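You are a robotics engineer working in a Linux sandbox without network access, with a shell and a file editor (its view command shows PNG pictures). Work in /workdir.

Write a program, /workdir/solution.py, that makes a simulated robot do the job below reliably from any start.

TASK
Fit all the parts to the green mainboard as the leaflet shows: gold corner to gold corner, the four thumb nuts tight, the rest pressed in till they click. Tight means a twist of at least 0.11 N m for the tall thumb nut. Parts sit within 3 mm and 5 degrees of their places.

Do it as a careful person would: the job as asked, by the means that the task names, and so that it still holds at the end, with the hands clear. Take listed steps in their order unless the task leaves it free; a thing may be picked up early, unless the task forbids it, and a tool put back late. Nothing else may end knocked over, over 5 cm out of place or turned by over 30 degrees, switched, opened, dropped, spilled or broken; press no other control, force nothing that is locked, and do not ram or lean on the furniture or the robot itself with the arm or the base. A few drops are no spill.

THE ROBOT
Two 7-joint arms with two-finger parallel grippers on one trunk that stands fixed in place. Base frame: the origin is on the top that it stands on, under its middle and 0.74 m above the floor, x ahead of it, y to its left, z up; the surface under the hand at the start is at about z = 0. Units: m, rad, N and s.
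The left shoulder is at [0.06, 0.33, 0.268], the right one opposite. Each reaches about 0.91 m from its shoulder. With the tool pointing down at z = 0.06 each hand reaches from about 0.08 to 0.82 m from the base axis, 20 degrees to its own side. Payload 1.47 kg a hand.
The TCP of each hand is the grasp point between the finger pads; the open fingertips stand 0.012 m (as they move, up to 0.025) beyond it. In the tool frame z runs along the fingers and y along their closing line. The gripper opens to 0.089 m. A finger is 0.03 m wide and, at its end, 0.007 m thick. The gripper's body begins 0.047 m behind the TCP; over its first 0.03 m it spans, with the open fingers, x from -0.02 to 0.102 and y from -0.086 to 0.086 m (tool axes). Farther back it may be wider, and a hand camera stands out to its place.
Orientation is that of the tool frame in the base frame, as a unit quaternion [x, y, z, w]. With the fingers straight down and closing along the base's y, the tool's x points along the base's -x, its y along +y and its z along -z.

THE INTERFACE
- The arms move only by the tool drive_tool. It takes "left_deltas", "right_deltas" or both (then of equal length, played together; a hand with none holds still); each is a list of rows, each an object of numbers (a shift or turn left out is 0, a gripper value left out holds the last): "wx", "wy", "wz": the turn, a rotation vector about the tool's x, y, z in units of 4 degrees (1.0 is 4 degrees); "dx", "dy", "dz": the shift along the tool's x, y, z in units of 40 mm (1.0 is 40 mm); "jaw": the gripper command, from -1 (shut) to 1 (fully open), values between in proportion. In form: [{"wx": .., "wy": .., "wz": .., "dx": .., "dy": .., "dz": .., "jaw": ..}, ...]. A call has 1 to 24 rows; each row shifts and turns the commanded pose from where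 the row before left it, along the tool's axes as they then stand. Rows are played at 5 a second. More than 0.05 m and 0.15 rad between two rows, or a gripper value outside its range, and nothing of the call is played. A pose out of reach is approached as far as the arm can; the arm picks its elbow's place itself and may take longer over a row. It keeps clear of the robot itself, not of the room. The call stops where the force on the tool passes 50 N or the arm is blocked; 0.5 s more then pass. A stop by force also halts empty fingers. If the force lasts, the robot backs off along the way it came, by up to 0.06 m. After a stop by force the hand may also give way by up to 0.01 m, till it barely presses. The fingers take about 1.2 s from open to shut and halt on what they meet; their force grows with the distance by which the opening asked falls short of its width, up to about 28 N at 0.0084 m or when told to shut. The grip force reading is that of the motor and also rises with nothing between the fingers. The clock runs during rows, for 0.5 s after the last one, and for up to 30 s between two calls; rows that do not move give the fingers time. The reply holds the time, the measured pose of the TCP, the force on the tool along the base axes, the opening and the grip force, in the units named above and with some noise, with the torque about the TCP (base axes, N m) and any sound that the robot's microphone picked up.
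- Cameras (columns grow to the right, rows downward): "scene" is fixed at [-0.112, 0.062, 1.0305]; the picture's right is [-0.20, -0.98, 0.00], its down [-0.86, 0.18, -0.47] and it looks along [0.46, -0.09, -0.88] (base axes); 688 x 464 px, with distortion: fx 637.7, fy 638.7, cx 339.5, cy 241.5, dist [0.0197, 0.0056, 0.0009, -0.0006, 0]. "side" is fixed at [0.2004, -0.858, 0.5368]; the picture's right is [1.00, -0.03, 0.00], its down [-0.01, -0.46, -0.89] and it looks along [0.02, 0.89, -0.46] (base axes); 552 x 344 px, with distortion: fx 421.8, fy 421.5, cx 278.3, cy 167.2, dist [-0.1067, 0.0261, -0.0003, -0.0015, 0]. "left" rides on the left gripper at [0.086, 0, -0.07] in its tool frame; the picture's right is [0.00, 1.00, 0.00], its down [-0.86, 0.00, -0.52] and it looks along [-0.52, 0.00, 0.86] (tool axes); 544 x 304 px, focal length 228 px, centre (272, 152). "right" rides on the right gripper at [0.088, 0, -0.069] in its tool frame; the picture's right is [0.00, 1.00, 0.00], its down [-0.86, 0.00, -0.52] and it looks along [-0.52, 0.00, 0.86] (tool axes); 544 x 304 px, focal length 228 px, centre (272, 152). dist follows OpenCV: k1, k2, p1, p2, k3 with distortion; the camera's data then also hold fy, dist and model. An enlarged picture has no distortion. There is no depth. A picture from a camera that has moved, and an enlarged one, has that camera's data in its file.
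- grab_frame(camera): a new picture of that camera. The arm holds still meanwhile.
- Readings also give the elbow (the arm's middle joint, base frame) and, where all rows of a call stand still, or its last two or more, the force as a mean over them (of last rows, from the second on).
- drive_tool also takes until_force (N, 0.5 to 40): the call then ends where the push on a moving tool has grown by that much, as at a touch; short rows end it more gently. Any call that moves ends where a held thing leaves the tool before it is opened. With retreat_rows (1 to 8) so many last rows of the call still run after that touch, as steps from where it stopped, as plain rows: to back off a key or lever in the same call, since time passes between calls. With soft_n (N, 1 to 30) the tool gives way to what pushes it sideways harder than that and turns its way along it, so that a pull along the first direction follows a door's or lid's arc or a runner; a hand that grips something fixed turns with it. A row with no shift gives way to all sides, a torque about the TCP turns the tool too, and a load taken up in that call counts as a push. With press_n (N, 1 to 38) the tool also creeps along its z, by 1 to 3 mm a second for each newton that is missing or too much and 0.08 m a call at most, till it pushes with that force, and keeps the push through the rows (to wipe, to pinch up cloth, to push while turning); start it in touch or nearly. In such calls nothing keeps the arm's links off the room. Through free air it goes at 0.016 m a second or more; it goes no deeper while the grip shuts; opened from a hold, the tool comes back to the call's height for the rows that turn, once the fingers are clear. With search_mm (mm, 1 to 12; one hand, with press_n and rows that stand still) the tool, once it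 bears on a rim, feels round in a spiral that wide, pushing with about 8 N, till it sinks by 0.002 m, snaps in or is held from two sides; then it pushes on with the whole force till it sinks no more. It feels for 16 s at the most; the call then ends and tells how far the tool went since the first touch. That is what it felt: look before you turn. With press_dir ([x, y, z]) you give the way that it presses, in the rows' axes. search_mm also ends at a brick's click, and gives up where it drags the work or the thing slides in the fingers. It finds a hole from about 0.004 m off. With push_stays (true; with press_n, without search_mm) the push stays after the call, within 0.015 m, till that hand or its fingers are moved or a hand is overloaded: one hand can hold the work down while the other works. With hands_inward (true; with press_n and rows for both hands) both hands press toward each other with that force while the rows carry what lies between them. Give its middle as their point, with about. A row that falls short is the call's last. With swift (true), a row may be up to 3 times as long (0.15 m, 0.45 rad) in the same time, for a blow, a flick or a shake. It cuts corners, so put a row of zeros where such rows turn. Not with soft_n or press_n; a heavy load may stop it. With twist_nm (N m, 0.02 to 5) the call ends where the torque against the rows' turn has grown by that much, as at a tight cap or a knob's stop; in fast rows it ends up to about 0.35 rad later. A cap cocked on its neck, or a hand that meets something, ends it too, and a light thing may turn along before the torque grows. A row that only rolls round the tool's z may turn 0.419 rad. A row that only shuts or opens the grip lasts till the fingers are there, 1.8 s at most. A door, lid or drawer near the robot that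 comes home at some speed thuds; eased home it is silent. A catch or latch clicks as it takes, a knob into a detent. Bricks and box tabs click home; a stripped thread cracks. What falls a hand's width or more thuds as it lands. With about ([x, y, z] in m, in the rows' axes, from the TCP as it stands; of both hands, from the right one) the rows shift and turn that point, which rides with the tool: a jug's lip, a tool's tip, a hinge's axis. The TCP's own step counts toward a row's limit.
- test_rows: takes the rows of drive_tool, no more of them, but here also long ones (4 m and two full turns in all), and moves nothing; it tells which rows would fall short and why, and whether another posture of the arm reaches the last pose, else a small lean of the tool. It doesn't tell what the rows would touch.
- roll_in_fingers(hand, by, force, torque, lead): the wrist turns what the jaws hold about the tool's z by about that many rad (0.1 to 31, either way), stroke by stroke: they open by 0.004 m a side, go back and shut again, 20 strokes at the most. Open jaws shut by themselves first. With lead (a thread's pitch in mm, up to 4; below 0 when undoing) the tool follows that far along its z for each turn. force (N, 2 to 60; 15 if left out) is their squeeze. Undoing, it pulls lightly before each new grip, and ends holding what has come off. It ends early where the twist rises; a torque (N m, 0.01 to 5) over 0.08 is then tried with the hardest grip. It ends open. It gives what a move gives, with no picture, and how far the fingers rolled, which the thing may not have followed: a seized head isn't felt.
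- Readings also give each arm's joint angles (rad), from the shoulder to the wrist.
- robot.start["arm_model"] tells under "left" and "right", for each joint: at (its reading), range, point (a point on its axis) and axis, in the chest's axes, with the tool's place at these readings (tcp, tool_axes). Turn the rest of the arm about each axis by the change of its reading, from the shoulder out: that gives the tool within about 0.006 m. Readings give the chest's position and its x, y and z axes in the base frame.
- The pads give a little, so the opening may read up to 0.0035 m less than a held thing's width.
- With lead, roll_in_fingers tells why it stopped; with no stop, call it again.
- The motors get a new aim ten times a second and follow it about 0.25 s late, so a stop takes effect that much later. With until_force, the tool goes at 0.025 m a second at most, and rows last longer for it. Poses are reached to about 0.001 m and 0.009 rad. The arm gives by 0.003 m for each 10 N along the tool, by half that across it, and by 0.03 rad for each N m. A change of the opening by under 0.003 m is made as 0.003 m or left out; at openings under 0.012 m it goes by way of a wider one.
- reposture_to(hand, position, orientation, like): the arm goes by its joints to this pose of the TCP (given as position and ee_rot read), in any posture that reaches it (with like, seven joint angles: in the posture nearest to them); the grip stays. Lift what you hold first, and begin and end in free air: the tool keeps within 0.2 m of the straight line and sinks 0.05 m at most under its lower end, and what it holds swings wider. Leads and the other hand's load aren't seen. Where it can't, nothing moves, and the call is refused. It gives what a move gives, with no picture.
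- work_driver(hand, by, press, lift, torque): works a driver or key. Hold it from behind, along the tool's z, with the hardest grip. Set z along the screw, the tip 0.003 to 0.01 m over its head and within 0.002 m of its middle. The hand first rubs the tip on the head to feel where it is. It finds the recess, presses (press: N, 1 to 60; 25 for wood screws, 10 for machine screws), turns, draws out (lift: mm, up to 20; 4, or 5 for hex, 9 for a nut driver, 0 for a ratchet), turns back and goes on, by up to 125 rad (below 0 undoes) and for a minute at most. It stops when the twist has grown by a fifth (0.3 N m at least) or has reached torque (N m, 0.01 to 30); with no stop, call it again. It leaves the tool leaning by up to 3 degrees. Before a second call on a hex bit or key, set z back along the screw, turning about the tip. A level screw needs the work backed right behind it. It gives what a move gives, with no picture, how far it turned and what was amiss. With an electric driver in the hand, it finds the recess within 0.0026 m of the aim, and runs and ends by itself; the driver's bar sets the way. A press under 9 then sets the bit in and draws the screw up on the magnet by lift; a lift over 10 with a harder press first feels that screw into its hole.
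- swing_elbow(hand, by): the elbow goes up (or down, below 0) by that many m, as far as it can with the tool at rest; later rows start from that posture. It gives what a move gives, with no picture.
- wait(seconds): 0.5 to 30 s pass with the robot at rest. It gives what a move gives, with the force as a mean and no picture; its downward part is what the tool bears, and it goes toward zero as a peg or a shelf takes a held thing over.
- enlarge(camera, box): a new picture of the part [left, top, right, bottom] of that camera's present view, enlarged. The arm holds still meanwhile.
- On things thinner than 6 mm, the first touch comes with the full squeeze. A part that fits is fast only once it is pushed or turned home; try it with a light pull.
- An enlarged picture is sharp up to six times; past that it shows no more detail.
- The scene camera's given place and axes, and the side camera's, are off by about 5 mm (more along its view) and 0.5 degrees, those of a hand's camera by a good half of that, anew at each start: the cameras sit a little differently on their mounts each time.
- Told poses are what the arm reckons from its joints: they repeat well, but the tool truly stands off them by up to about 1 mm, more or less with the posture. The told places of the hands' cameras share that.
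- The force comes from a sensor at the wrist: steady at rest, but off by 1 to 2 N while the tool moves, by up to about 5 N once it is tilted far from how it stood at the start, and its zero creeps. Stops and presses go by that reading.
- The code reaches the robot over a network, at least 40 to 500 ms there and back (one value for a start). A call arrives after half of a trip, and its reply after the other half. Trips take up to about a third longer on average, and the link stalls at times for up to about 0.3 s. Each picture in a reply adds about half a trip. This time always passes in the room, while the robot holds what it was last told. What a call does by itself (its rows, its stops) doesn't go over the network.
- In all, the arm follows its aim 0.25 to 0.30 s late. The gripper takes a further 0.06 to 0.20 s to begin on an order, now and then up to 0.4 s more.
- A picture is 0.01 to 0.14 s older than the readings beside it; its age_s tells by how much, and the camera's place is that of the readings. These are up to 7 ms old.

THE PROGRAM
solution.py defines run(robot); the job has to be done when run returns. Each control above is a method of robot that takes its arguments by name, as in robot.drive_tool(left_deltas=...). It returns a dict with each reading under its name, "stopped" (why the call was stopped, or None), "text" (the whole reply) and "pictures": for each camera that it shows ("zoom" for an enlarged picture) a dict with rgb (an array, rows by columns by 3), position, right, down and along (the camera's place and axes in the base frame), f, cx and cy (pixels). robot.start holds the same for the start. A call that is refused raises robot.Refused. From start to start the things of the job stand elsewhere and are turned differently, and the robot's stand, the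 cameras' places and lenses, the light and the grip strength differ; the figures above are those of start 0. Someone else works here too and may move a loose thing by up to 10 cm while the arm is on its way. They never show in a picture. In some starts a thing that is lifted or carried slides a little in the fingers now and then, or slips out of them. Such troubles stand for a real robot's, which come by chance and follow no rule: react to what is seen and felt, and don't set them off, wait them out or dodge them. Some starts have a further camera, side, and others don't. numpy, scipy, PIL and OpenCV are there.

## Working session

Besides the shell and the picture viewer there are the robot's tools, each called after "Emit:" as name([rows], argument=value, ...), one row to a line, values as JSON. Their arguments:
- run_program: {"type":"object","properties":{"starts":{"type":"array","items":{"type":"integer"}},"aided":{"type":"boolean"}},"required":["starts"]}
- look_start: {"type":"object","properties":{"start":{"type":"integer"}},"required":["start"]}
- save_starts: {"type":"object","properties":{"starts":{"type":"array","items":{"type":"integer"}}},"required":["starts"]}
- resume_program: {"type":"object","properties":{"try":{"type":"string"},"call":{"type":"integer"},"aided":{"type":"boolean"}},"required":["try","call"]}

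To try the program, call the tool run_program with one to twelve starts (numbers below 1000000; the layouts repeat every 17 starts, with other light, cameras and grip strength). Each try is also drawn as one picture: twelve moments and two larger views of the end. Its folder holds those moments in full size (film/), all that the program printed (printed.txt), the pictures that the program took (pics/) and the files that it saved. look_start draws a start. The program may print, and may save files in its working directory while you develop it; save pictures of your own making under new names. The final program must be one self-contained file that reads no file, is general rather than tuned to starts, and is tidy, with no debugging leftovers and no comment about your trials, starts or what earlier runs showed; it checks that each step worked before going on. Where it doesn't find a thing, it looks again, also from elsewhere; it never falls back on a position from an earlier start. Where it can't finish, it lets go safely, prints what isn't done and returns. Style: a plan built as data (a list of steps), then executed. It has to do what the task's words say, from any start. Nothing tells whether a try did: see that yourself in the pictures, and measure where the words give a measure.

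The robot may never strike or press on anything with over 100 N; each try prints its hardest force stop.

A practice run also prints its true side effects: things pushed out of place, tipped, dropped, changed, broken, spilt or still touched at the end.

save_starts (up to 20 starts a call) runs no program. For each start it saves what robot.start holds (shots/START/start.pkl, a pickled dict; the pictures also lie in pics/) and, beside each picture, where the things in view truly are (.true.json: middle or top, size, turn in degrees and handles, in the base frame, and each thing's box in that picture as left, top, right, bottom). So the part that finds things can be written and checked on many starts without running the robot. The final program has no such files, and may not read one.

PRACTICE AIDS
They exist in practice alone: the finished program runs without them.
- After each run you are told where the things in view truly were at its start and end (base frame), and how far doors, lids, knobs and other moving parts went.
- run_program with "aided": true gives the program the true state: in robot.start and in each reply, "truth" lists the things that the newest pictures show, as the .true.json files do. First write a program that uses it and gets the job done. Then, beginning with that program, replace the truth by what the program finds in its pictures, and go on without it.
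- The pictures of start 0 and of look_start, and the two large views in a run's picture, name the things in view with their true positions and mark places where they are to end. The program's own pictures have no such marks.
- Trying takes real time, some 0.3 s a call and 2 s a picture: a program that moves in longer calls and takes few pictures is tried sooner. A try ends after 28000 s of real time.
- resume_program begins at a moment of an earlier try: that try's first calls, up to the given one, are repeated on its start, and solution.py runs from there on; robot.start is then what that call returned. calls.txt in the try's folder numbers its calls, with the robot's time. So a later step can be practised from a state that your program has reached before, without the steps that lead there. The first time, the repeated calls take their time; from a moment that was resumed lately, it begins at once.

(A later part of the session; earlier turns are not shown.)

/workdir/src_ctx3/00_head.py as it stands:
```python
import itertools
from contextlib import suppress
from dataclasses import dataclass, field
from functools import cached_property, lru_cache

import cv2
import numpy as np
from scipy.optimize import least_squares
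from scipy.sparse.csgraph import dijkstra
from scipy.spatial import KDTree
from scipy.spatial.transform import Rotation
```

```bash
cd /workdir && ls && wc -l src/* && cat src/00_head.py src/10_geometry.py src/20_arm.py
```

```text
audit.py
ba.py
build.py
cal.pkl
cal14.pkl
d_beep.py
d_board.py
d_cu.py
d_fix.py
d_key.py
d_parts.py
dev
dims.py
ed.py
fake.py
geo.py
go.sh
lg.sh
lib.py
log.txt
mont.py
mounts.pkl
pics
runs
shots
show.py
solution.py
src
src_bak_019
src_ctx3
start0
t_all.py
t_balls.py
t_board.py
t_cal.py
t_cand.py
t_col.py
t_dry.py
t_dry2.py
t_env.py
t_ep.py
t_events.py
t_fk.py
t_g.py
t_grip.py
t_lab.py
t_leaf.py
t_m.py
t_merit.py
t_ov.py
t_pin.py
t_plan.py
t_route.py
t_scan.py
t_scanv.py
t_tr.py
t_v.py
truth.py
v
views.py
    13 src/00_head.py
   329 src/10_geometry.py
   126 src/20_arm.py
   283 src/30_vision.py
   239 src/40_models.py
   377 src/50_hands.py
    70 src/60_looking.py
   103 src/62_survey.py
   226 src/64_finding.py
   322 src/70_grasps.py
   206 src/80_handling.py
   202 src/85_fitting.py
    74 src/90_run.py
  2570 total
import heapq
import itertools
from contextlib import suppress
from dataclasses import dataclass, replace
from functools import cached_property, lru_cache, partial
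from types import SimpleNamespace

import cv2
import numpy as np
from scipy.optimize import least_squares
from scipy.sparse.csgraph import dijkstra
from scipy.spatial import KDTree
from scipy.spatial.transform import Rotation
# ---------------------------------------------------------------------------
# Geometry. Lengths are in mm throughout; poses are 4 x 4 matrices.
# ---------------------------------------------------------------------------

X, Y, Z = np.eye(3)


def pose(R=None, p=(0, 0, 0)):
    T = np.eye(4)
    if R is not None:
        T[:3, :3] = R
    T[:3, 3] = p
    return T


def shift(x=0.0, y=0.0, z=0.0):
    return pose(None, (x, y, z))


def rotation(axis, degrees):
    return Rotation.from_rotvec(np.radians(degrees) * np.asarray(axis, float)).as_matrix()


def turn(axis, degrees):
    return pose(rotation(axis, degrees))


def inverse(T):
    return pose(T[:3, :3].T, -T[:3, :3].T @ T[:3, 3])


def apply(T, points):
    return np.asarray(points, float) @ T[:3, :3].T + T[:3, 3]


def step_pose(v):
    """The pose of a shift v[:3] and a rotation vector v[3:]."""
    return pose(Rotation.from_rotvec(v[3:6]).as_matrix(), v[:3])


def rotvec(R):
    return Rotation.from_matrix(R).as_rotvec()


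def angle_between(A, B):
    return np.degrees(np.linalg.norm(rotvec(A[:3, :3].T @ B[:3, :3])))


def distance(A, B):
    return np.linalg.norm(A[:3, 3] - B[:3, 3])


def dot(a, b):
    return np.einsum("...i,...i", a, b)


def length(v):
    return np.sqrt(dot(v, v))


def unit(v):
    v = np.asarray(v, float)
    return v / (length(v)[..., None] + 1e-12)


def bounds_of(points, margin):
    columns = np.ascontiguousarray(points.reshape(-1, 3).T)
    return columns.min(1) - margin, columns.max(1) + margin


def shuffled(values):
    return np.random.default_rng(0).permutation(values)


def box(x0, x1, y0, y1, z0, z1, colour=""):
    return (x0, x1, y0, y1, z0, z1, colour, False)


def block(x, y, wide, deep, z0, z1, colour=""):
    return box(x - wide / 2, x + wide / 2, y - deep / 2, y + deep / 2, z0, z1, colour)


def rod(x, y, diameter, z0, z1, colour=""):
    return block(x, y, diameter, diameter, z0, z1, colour)[:-1] + (True,)


def frame(x, y, wide, deep, wall, z0, z1, colour):
    """Four walls round an opening."""
    a, b = (wide - wall) / 2, (deep - wall) / 2
    return ([block(x + s * a, y, wall, deep, z0, z1, colour) for s in (-1, 1)]
            + [block(x, y + s * b, wide, wall, z0, z1, colour) for s in (-1, 1)])


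class Shape:
    """A union of boxes and upright rods, with sample points along its edges."""

    def __init__(self, solids, step=2.0):
        self.solids = list(solids)
        bounds = np.array([s[:6] for s in solids], float).reshape(-1, 3, 2)
        self.mid = bounds.mean(2)
        self.half = (bounds[:, :, 1] - bounds[:, :, 0]) / 2
        self.colour = np.array([s[6] for s in solids])
        self.round = np.array([s[7] for s in solids])
        self.low, self.high = bounds[:, :, 0].min(0), bounds[:, :, 1].max(0)
        self.centre, self.extent = (self.low + self.high) / 2, self.high - self.low
        self.radius = length(self.extent) / 2
        self.step = step

    def distances(self, points, which=slice(None)):
        """Signed distance of each point from each solid."""
        x, y, z = (np.abs(points[..., i, None] - self.mid[which, i]) for i in range(3))
        is_round = self.round[which]
        if is_round.any():
            x, y = np.where(is_round, np.sqrt(x * x + y * y), x), np.where(is_round, -1e3, y)
        x, y, z = (d - half for d, half in zip((x, y, z), self.half[which].T))
        outside = np.sqrt(sum(np.maximum(d, 0) ** 2 for d in (x, y, z)))
        return outside + np.minimum(np.maximum(np.maximum(x, y), z), 0)

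    def distance(self, points):
        return self.distances(points).min(-1)

    def hides(self, points, eye):
        """Whether the shape stands between each point and the eye."""
        if not len(points):
            return np.zeros(0, bool)
        middle = points.mean(0)
        sight, towards = eye - middle, self.mid - middle
        aside = towards - np.clip(towards @ sight / (sight @ sight), 0, 1)[:, None] * sight
        k = length(aside) < length(self.half) + length(points - middle).max()
        if not k.any():
            return np.zeros(len(points), bool)
        half, is_round = self.half[k], self.round[k]
        o = points[:, None] - self.mid[k]
        d = (eye - points + 1e-9)[:, None]
        enter, leave = np.zeros(o.shape[:2]), np.ones(o.shape[:2])
        for i in range(3):
            a, b = (-half[:, i] - o[..., i]) / d[..., i], (half[:, i] - o[..., i]) / d[..., i]
            enter, leave = np.maximum(enter, np.minimum(a, b)), np.minimum(leave, np.maximum(a, b))
        if is_round.any():
            o, d = o[:, is_round, :2], d[..., :2]
            dd, od = dot(d, d), dot(o, d)
            root = np.sqrt(np.maximum(od ** 2 - dd * (dot(o, o) - half[is_round, 0] ** 2), 0))
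            enter[:, is_round] = np.maximum(enter[:, is_round], (-od - root) / dd)
            leave[:, is_round] = np.minimum(leave[:, is_round], (-od + root) / dd)
        return (leave > enter).any(1)

    def _along(self, extent):
        n = max(1, int(round(extent / self.step)))
        return (np.arange(n) + 0.5) / n * 2 - 1

    @cached_property
    def edges(self):
        """Points on the edges in random order, with both face normals and a way out.

        Where like edges crowd together, as on fins, they are sampled more thinly.
        """
        rows = []
        for k, half in enumerate(self.half):
            if self.round[k]:
                a = np.pi * self._along(max(2 * np.pi * half[0], 10 * self.step))
                rows += [(k, r + s * Z, r, s * Z) for s in (-1, 1)
                         for r in np.outer(np.cos(a), X) + np.outer(np.sin(a), Y)]
                continue
            for i, (t, m, n) in enumerate(((X, Y, Z), (Y, Z, X), (Z, X, Y))):
                if 2 * half[i] > 0.45 * self.step:
                    rows += [(k, u * t + a * m + b * n, a * m, b * n) for a in (-1, 1)
                             for b in (-1, 1) for u in self._along(2 * half[i])]
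        k, u, m, n = (np.array(column) for column in zip(*rows))
        points = self.mid[k] + self.half[k] * u
        alike = self.colour[k][:, None] == self.colour
        beside = [self.distances(points + 0.12 * s * (m - n)) < 0 for s in (1, -1)]
        buried = self.distance(points + 0.12 * (m + n)) < 0
        filled = [b.any(1) for b in beside]
        seam = ((beside[0] | beside[1]) & alike).any(1) & (filled[0] ^ filled[1]) & ~buried
        keep = np.flatnonzero(~seam & ~(buried & filled[0] & filled[1]))
        lines = np.c_[points, 99 * np.abs(np.cross(m, n)), 99 * (m + n)][keep]
        crowd = KDTree(lines).query_ball_point(lines, 9, return_length=True) * self.step / 18
        keep = shuffled(keep[shuffled(len(keep)) * crowd < 1.3 * len(keep)])
        out = np.where(buried[:, None], np.where(filled[0][:, None], n - m, m - n), m + n)
        return points[keep], np.cross(m, n)[keep], out[keep], m[keep], n[keep]

    def outline(self, eye, most):
        """About that many edge points seen from eye, with their directions and weights."""
        points, tangent, out, m, n = (column[:2 * most] for column in self.edges)
        sight = unit(eye - points)
        facing = np.minimum(dot(m, sight), dot(n, sight))
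        columns = [(points, tangent, out, np.where(facing < 0, 1.0, np.minimum(3 * facing, 0.6)))]
        for j in np.flatnonzero(self.round & (self.half[:, 2] > 0.3)):
            v = (eye - self.mid[j])[:2]
            spread = np.arccos(min(1.0, self.half[j, 0] / (np.hypot(*v) + 1e-9)))
            heights = self._along(2 * self.half[j, 2] * len(points) / len(self.edges[0]))
            a = np.repeat(np.arctan2(v[1], v[0]) + np.array([-spread, spread]), len(heights))
            r = np.stack([np.cos(a), np.sin(a), 0 * a], 1)
            up = np.outer(np.r_[heights, heights], Z)
            columns.append((self.mid[j] + self.half[j] * (r + up), 0 * r + Z, r, np.ones(len(r))))
        points, tangent, out, weight = (np.concatenate(column) for column in zip(*columns))
        seen = ~self.hides(points + 0.06 * out, eye)
        return points[seen], tangent[seen], weight[seen]

    def bulk(self, eye):
        """How large the shape looks from eye, as a weight of about 1."""
        faces = np.prod(self.extent) / self.extent
        return (faces @ np.abs(unit(eye - self.centre)) / np.linalg.norm(faces)) ** 0.3

    def patches(self, eye, most):
        """Up to that many surface points seen from eye, with their colours and weights."""
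        points, colours, normals = (column[:4 * most] for column in self.skin)
        facing = dot(normals, unit(eye - points))
        seen = np.flatnonzero(facing > 0.15)
        seen = seen[~self.hides(points[seen] + 0.05 * normals[seen], eye)][:most]
        return points[seen], colours[seen], facing[seen]

    @cached_property
    def skin(self):
        """Points on the surface with their colours and normals, the rare colours early."""
        rows = []
        for k, (mid, half) in enumerate(zip(self.mid, self.half)):
            ticks = [h * self._along(2 * h) for h in half]
            for i, axis in enumerate((X, Y, Z)):
                for s in (-1, 1):
                    face = ticks[:i] + [[s * half[i]]] + ticks[i + 1:]
                    p = np.stack(np.meshgrid(*face), -1).reshape(-1, 3)
                    normal = np.tile(s * axis, (len(p), 1))
                    if self.round[k]:
                        p[:, :2] = unit(p[:, :2]) * np.abs(p[:, :2]).max(1, keepdims=True)
                        normal = normal if i == 2 else unit(p * [1, 1, 0])
                    rows.append((mid + p, np.full(len(p), k), normal))
        points, k, normals = (np.concatenate(column) for column in zip(*rows))
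        colours = self.colour[k]
        outer = np.flatnonzero((self.nearness(points + 0.03 * normals, 1) > 0) & (colours != ""))
        _, group, counts = np.unique(colours[outer], return_inverse=True, return_counts=True)
        outer = outer[np.argsort(shuffled(len(outer)) * np.sqrt(counts[group]))]
        return points[outer], colours[outer], normals[outer]

    @cached_property
    def wire(self):
        """Points along the edges of all solids, corners included."""
        points = []
        for mid, half, is_round in zip(self.mid, self.half, self.round):
            step = max(3.0, min(half.min() / 2, half.max() / 8, 15))
            ticks = [np.linspace(-h, h, 1 + int(np.ceil(2 * h / step))) for h in half]
            if is_round:
                a = np.linspace(0, 2 * np.pi, 12, endpoint=False)
                points += [mid + np.stack([half[0] * np.cos(a), half[0] * np.sin(a), 0 * a + z], 1)
                           for z in ticks[2]]
                continue
            for i in range(3):
                lines = [t if j == i else t[[0, -1]] for j, t in enumerate(ticks)]
                points.append(mid + np.stack(np.meshgrid(*lines), -1).reshape(-1, 3))
        return np.unique(np.concatenate(points).round(2), axis=0)

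    @cached_property
    def balls(self):
        """Rows of centre and radius: spheres that cover the shape."""
        rows = []
        for mid, half in zip(self.mid, self.half):
            n = np.ceil(half / max(17, half.min()) - 1e-6).astype(int)
            cells = np.meshgrid(*[((np.arange(k) + 0.5) / k * 2 - 1) * h for k, h in zip(n, half)])
            rows += [(*(mid + c), 0.9 * np.linalg.norm(half / n))
                     for c in np.stack(cells, -1).reshape(-1, 3)]
        return np.array(rows)

    def nearness(self, points, enough):
        """Each point's distance from the shape, told only up to enough."""
        result = np.array(np.broadcast_to(enough, points.shape[:-1]), float)
        x, y, z = (np.abs(points[..., i] - self.centre[i]) - self.extent[i] / 2 for i in range(3))
        near = (x < result) & (y < result) & (z < result)
        if near.any():
            p, best = points[near], result[near]
            low, high = bounds_of(p, best.max())
            which = np.flatnonzero(((self.mid + self.half > low)
                                    & (self.mid - self.half < high)).all(1))
            for chunk in np.array_split(which, 1 + len(which) * len(p) // 100000):
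                if len(chunk):
                    best = np.minimum(best, self.distances(p, chunk).min(-1))
            result[near] = best
        return result


def gap(shape, T, things, enough=3.0):
    """The distance of the shape at T from the nearest of the posed shapes, up to enough."""
    for other, P in things:
        M = inverse(P) @ T
        if (length(apply(M, shape.centre) - other.centre) < shape.radius + other.radius + enough
                and other.distance(apply(M, shape.balls[:, :3])).min() < shape.balls[:, 3].max() + 5 + enough):
            enough = min(other.nearness(apply(M, shape.wire), enough).min(),
                         shape.nearness(apply(inverse(M), other.wire), enough).min())
    return enough


def nearness(points, things, enough):
    """Each point's distance from the nearest of the posed shapes, up to enough."""
    result = np.array(np.broadcast_to(enough, points.shape[:-1]), float)
    low, high = bounds_of(points, np.max(enough))
    for shape, T in things:
        centre = apply(T, shape.centre)
        if length(centre - np.clip(centre, low, high)) < shape.radius:
            result = shape.nearness(apply(inverse(T), points), result)
    return result


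def best_first(options):
    """Pursue the options, always the cheapest so far.

    An option yields ever higher bounds on its cost, and at last a result that has a cost.
    So does this.
    """
    heap = [(0.0, n, option) for n, option in enumerate(options)]
    while heap:
        cost, n, option = heapq.heappop(heap)
        if hasattr(option, "cost"):
            yield option
            return
        yield cost
        outcome = next(option, np.inf)
        if hasattr(outcome, "cost"):
            heapq.heappush(heap, (outcome.cost, n, outcome))
        elif outcome < np.inf:
            heapq.heappush(heap, (max(cost, outcome), n, option))


def choose(options, limit=16.0):
    """The cheapest result that the options lead to, or None."""
    for outcome in best_first(options):
        if hasattr(outcome, "cost"):
            return outcome
        if outcome > limit:
            break
    return None
# ---------------------------------------------------------------------------
# The arms and grippers
# ---------------------------------------------------------------------------

SIDES = ("left", "right")
SHOULDER = {"left": np.array([60.0, 330, 268]), "right": np.array([60.0, -330, 268])}
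JOINT_SIGN = {"left": np.array([-1.0, 1, -1, -1, -1, 1, -1]),
              "right": np.array([1.0, 1, 1, -1, 1, 1, 1])}
JOINT_ZERO = np.array([0, 0, 0, np.pi, 0, 0, 0])
JOINT_LOW = np.array([-3.054, -2.024, -3.054, -0.052, -3.054, -1.658, -3.054])
JOINT_HIGH = np.array([3.054, 2.059, 3.054, 3.159, 3.054, 3.106, 3.054])
LINKS = ((0, 0, 0), (0, -1, 0), (0, 1, 293), (52.5, 1, 0), (77.5, 1, 342.5), (0, 1, 0),
         (76, -1, 246.8))
TWISTS = {k: turn(X, 90 * k) for k in (-1, 0, 1)}

# Spheres round the right arm: link, centre in that link's frame, radius. The left is its mirror image.
ARM_BALLS = np.array([
    (1, 0, 0, 0, 68), (1, 0, 0, 68, 60), (1, 0, -80, 60, 62), (2, 0, 0, -145, 60),
    (2, 5, 0, -72, 62), (3, 0, 0, -25, 58), (3, 0, 0, 60, 58), (3, 35, -55, 70, 58),
    (3, 70, -110, 35, 58), (3, 77, -170, 0, 52), (4, 0, 42, -118, 50), (4, 0, 66, -50, 52),
    (5, 0, 0, 38, 50), (5, 0, 0, -38, 50), (5, 76, 5, 0, 54), (5, 76, 60, 0, 46)], float)
BALL_LINKS, BALL_RADII = ARM_BALLS[:, 0].astype(int), ARM_BALLS[:, 4]
BALL_CENTRES = {"right": ARM_BALLS[:, 1:4],
                "left": ARM_BALLS[:, 1:4] * np.where(BALL_LINKS[:, None] % 2, [1, 1, -1], [1, -1, 1])}
UPPER_ARM, FOREARM, WRIST = slice(0, 5), slice(3, None), slice(12, None)

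# The robot's standing parts: the post on its swivel, and the two columns.
TRUNK = Shape(
    [rod(0, 0, 98, 0, 40), block(0, 0, 76, 76, 40, 92), box(-120, 69, -26, 26, 90, 118),
     box(-160, 20, -22, 22, 118, 700)]
    + [rod(60, y, diameter, 0, top) for y in (-330, 330)
       for diameter, top in ((128, 14), (106, 190))])

# The hand camera in the tool's frame, as its maker gives it.
LENS = pose(np.array([[0, 1, 0], [-0.8566, 0, -0.516], [-0.516, 0, 0.8566]]).T, (87, 0, -70))
FULL_OPENING = 89.0
PAD_HALF = 16.0


def tip(width):
    """How far the fingertips stand beyond the TCP at this opening."""
    return np.sqrt(55 ** 2 - (width / 2 - 9) ** 2) - 30


@lru_cache(None)
def _fingers(width):
    w, t = width / 2, tip(width)
    finger = [(PAD_HALF, w, w + 7, t - 41, t), (8, w + 7, w + 13.5, t - 56, t - 8),
              (14, w + 6, w + 30, t - 66, t - 43), (14, w + 20, w + 50, t - 82, t - 56)]
    return Shape([box(-x, x, *sorted((s * y0, s * y1)), z0, z1)
                  for x, y0, y1, z0, z1 in finger for s in (-1, 1)])


@lru_cache(None)
def _gripper(width):
    return Shape(_fingers(width).solids + [
        box(-27, 27, -51, 51, -75, -46), box(-36, 36, -51, 51, -150, -75),
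        box(-56, -33, -17, 17, -120, -80), box(75, 108, -15, 15, -98, -65),
        box(35, 85, -7, 7, -128, -92), rod(0, 0, 78, -190, -150)])


def fingers(width):
    """The shape of the two fingers in the tool's frame."""
    return _fingers(round(float(np.clip(width, 0, FULL_OPENING)) * 2) / 2)


def gripper(width):
    """The whole gripper's shape in the tool's frame."""
    return _gripper(round(float(np.clip(width, 0, FULL_OPENING)) * 2) / 2)


def link_poses(side, joints):
    """The frames of the seven links; the last is the tool's."""
    angles = np.asarray(joints) * JOINT_SIGN[side] + JOINT_ZERO
    T, frames = pose(None, SHOULDER[side]), []
    for i, (a, twist, d) in enumerate(LINKS):
        M = np.zeros(angles.shape[:-1] + (4, 4))
        M[..., 0, 0] = M[..., 1, 1] = np.cos(angles[..., i])
        M[..., 1, 0] = np.sin(angles[..., i])
        M[..., 0, 1] = -M[..., 1, 0]
        M[..., 2:, 2:] = [[1, d], [0, 1]]
        T = T @ TWISTS[twist] @ shift(a) @ M
        frames.append(T)
    return np.stack(frames, -3)


def postures(side, T, last=np.linspace(-2.9, 2.9, 90), margin=0.15):
    """Sets of joint angles that bring the tool to T, for these angles of the last joint."""
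    R = T[:3, :3]
    (_, _, upper), (a3, _, _), (a4, _, fore), _, (a6, _, tool) = LINKS[2:]
    c7 = last * JOINT_SIGN[side][6]
    s, c = np.sin(c7)[:, None], np.cos(c7)[:, None]
    x6, z6 = c * R[:, 0] - s * R[:, 1], -s * R[:, 0] - c * R[:, 1]
    v = T[:3, 3] - tool * R[:, 2] - a6 * x6 - SHOULDER[side]
    l1, l2 = np.hypot(upper, a3), np.hypot(a4, fore)
    found = []
    with np.errstate(invalid="ignore"):
        c4 = (np.arctan2(a3 * fore + upper * a4, a3 * a4 - upper * fore)
              - np.arccos((dot(v, v) - l1 ** 2 - l2 ** 2) / (2 * l1 * l2)))
        s4, k4 = np.sin(c4)[:, None], np.cos(c4)[:, None]
        across, along = a4 + a3 * k4 + upper * s4, fore + a3 * s4 - upper * k4
        flat = v - dot(v, z6)[:, None] * z6
        share = along / np.linalg.norm(flat, axis=1, keepdims=True)
        for wrist in (1, -1):
            z5 = share * unit(flat) + wrist * np.sqrt(1 - share ** 2) * np.cross(z6, unit(flat))
            x4 = (v - along * z5) / across
            z4 = np.cross(z5, x4)
            x3, z3 = k4 * x4 + s4 * z5, s4 * x4 - k4 * z5
            c5 = np.arctan2(dot(z6, x4), -dot(z6, z4))
            x5 = np.cos(c5)[:, None] * x4 + np.sin(c5)[:, None] * z4
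            c6 = np.arctan2(dot(x6, z5), dot(x6, x5))
            for g in (1, -1):
                found.append(np.stack([
                    np.arctan2(g * z3[:, 1], g * z3[:, 0]), g * np.arccos(z3[:, 2]),
                    np.arctan2(g * np.cross(z3, x3)[:, 2], -g * x3[:, 2]), c4, c5, c6, c7], 1))
        q = (np.vstack(found) - JOINT_ZERO) * JOINT_SIGN[side]
        return q[((q > JOINT_LOW + margin) & (q < JOINT_HIGH - margin)).all(1)]


def strain(joints):
    """How awkward each posture is: near a limit, twisted, stretched or with the wrist straight."""
    room = np.minimum(joints - JOINT_LOW, JOINT_HIGH - joints)
    q = np.moveaxis(joints, -1, 0)
    return (4 * (np.maximum(0.55 - room, 0) ** 2).sum(-1) + 0.25 * q[2] ** 2 + 0.06 * q[4] ** 2
            + 0.02 * q[6] ** 2 + 2.5 * np.clip(0.45 - q[5], 0, 1) + 1.5 * np.maximum(0.9 - q[3], 0)
            + np.maximum(np.abs(q[1]) - 0.7, 0) + np.maximum(np.abs(q[0]) - 1.9, 0))
```

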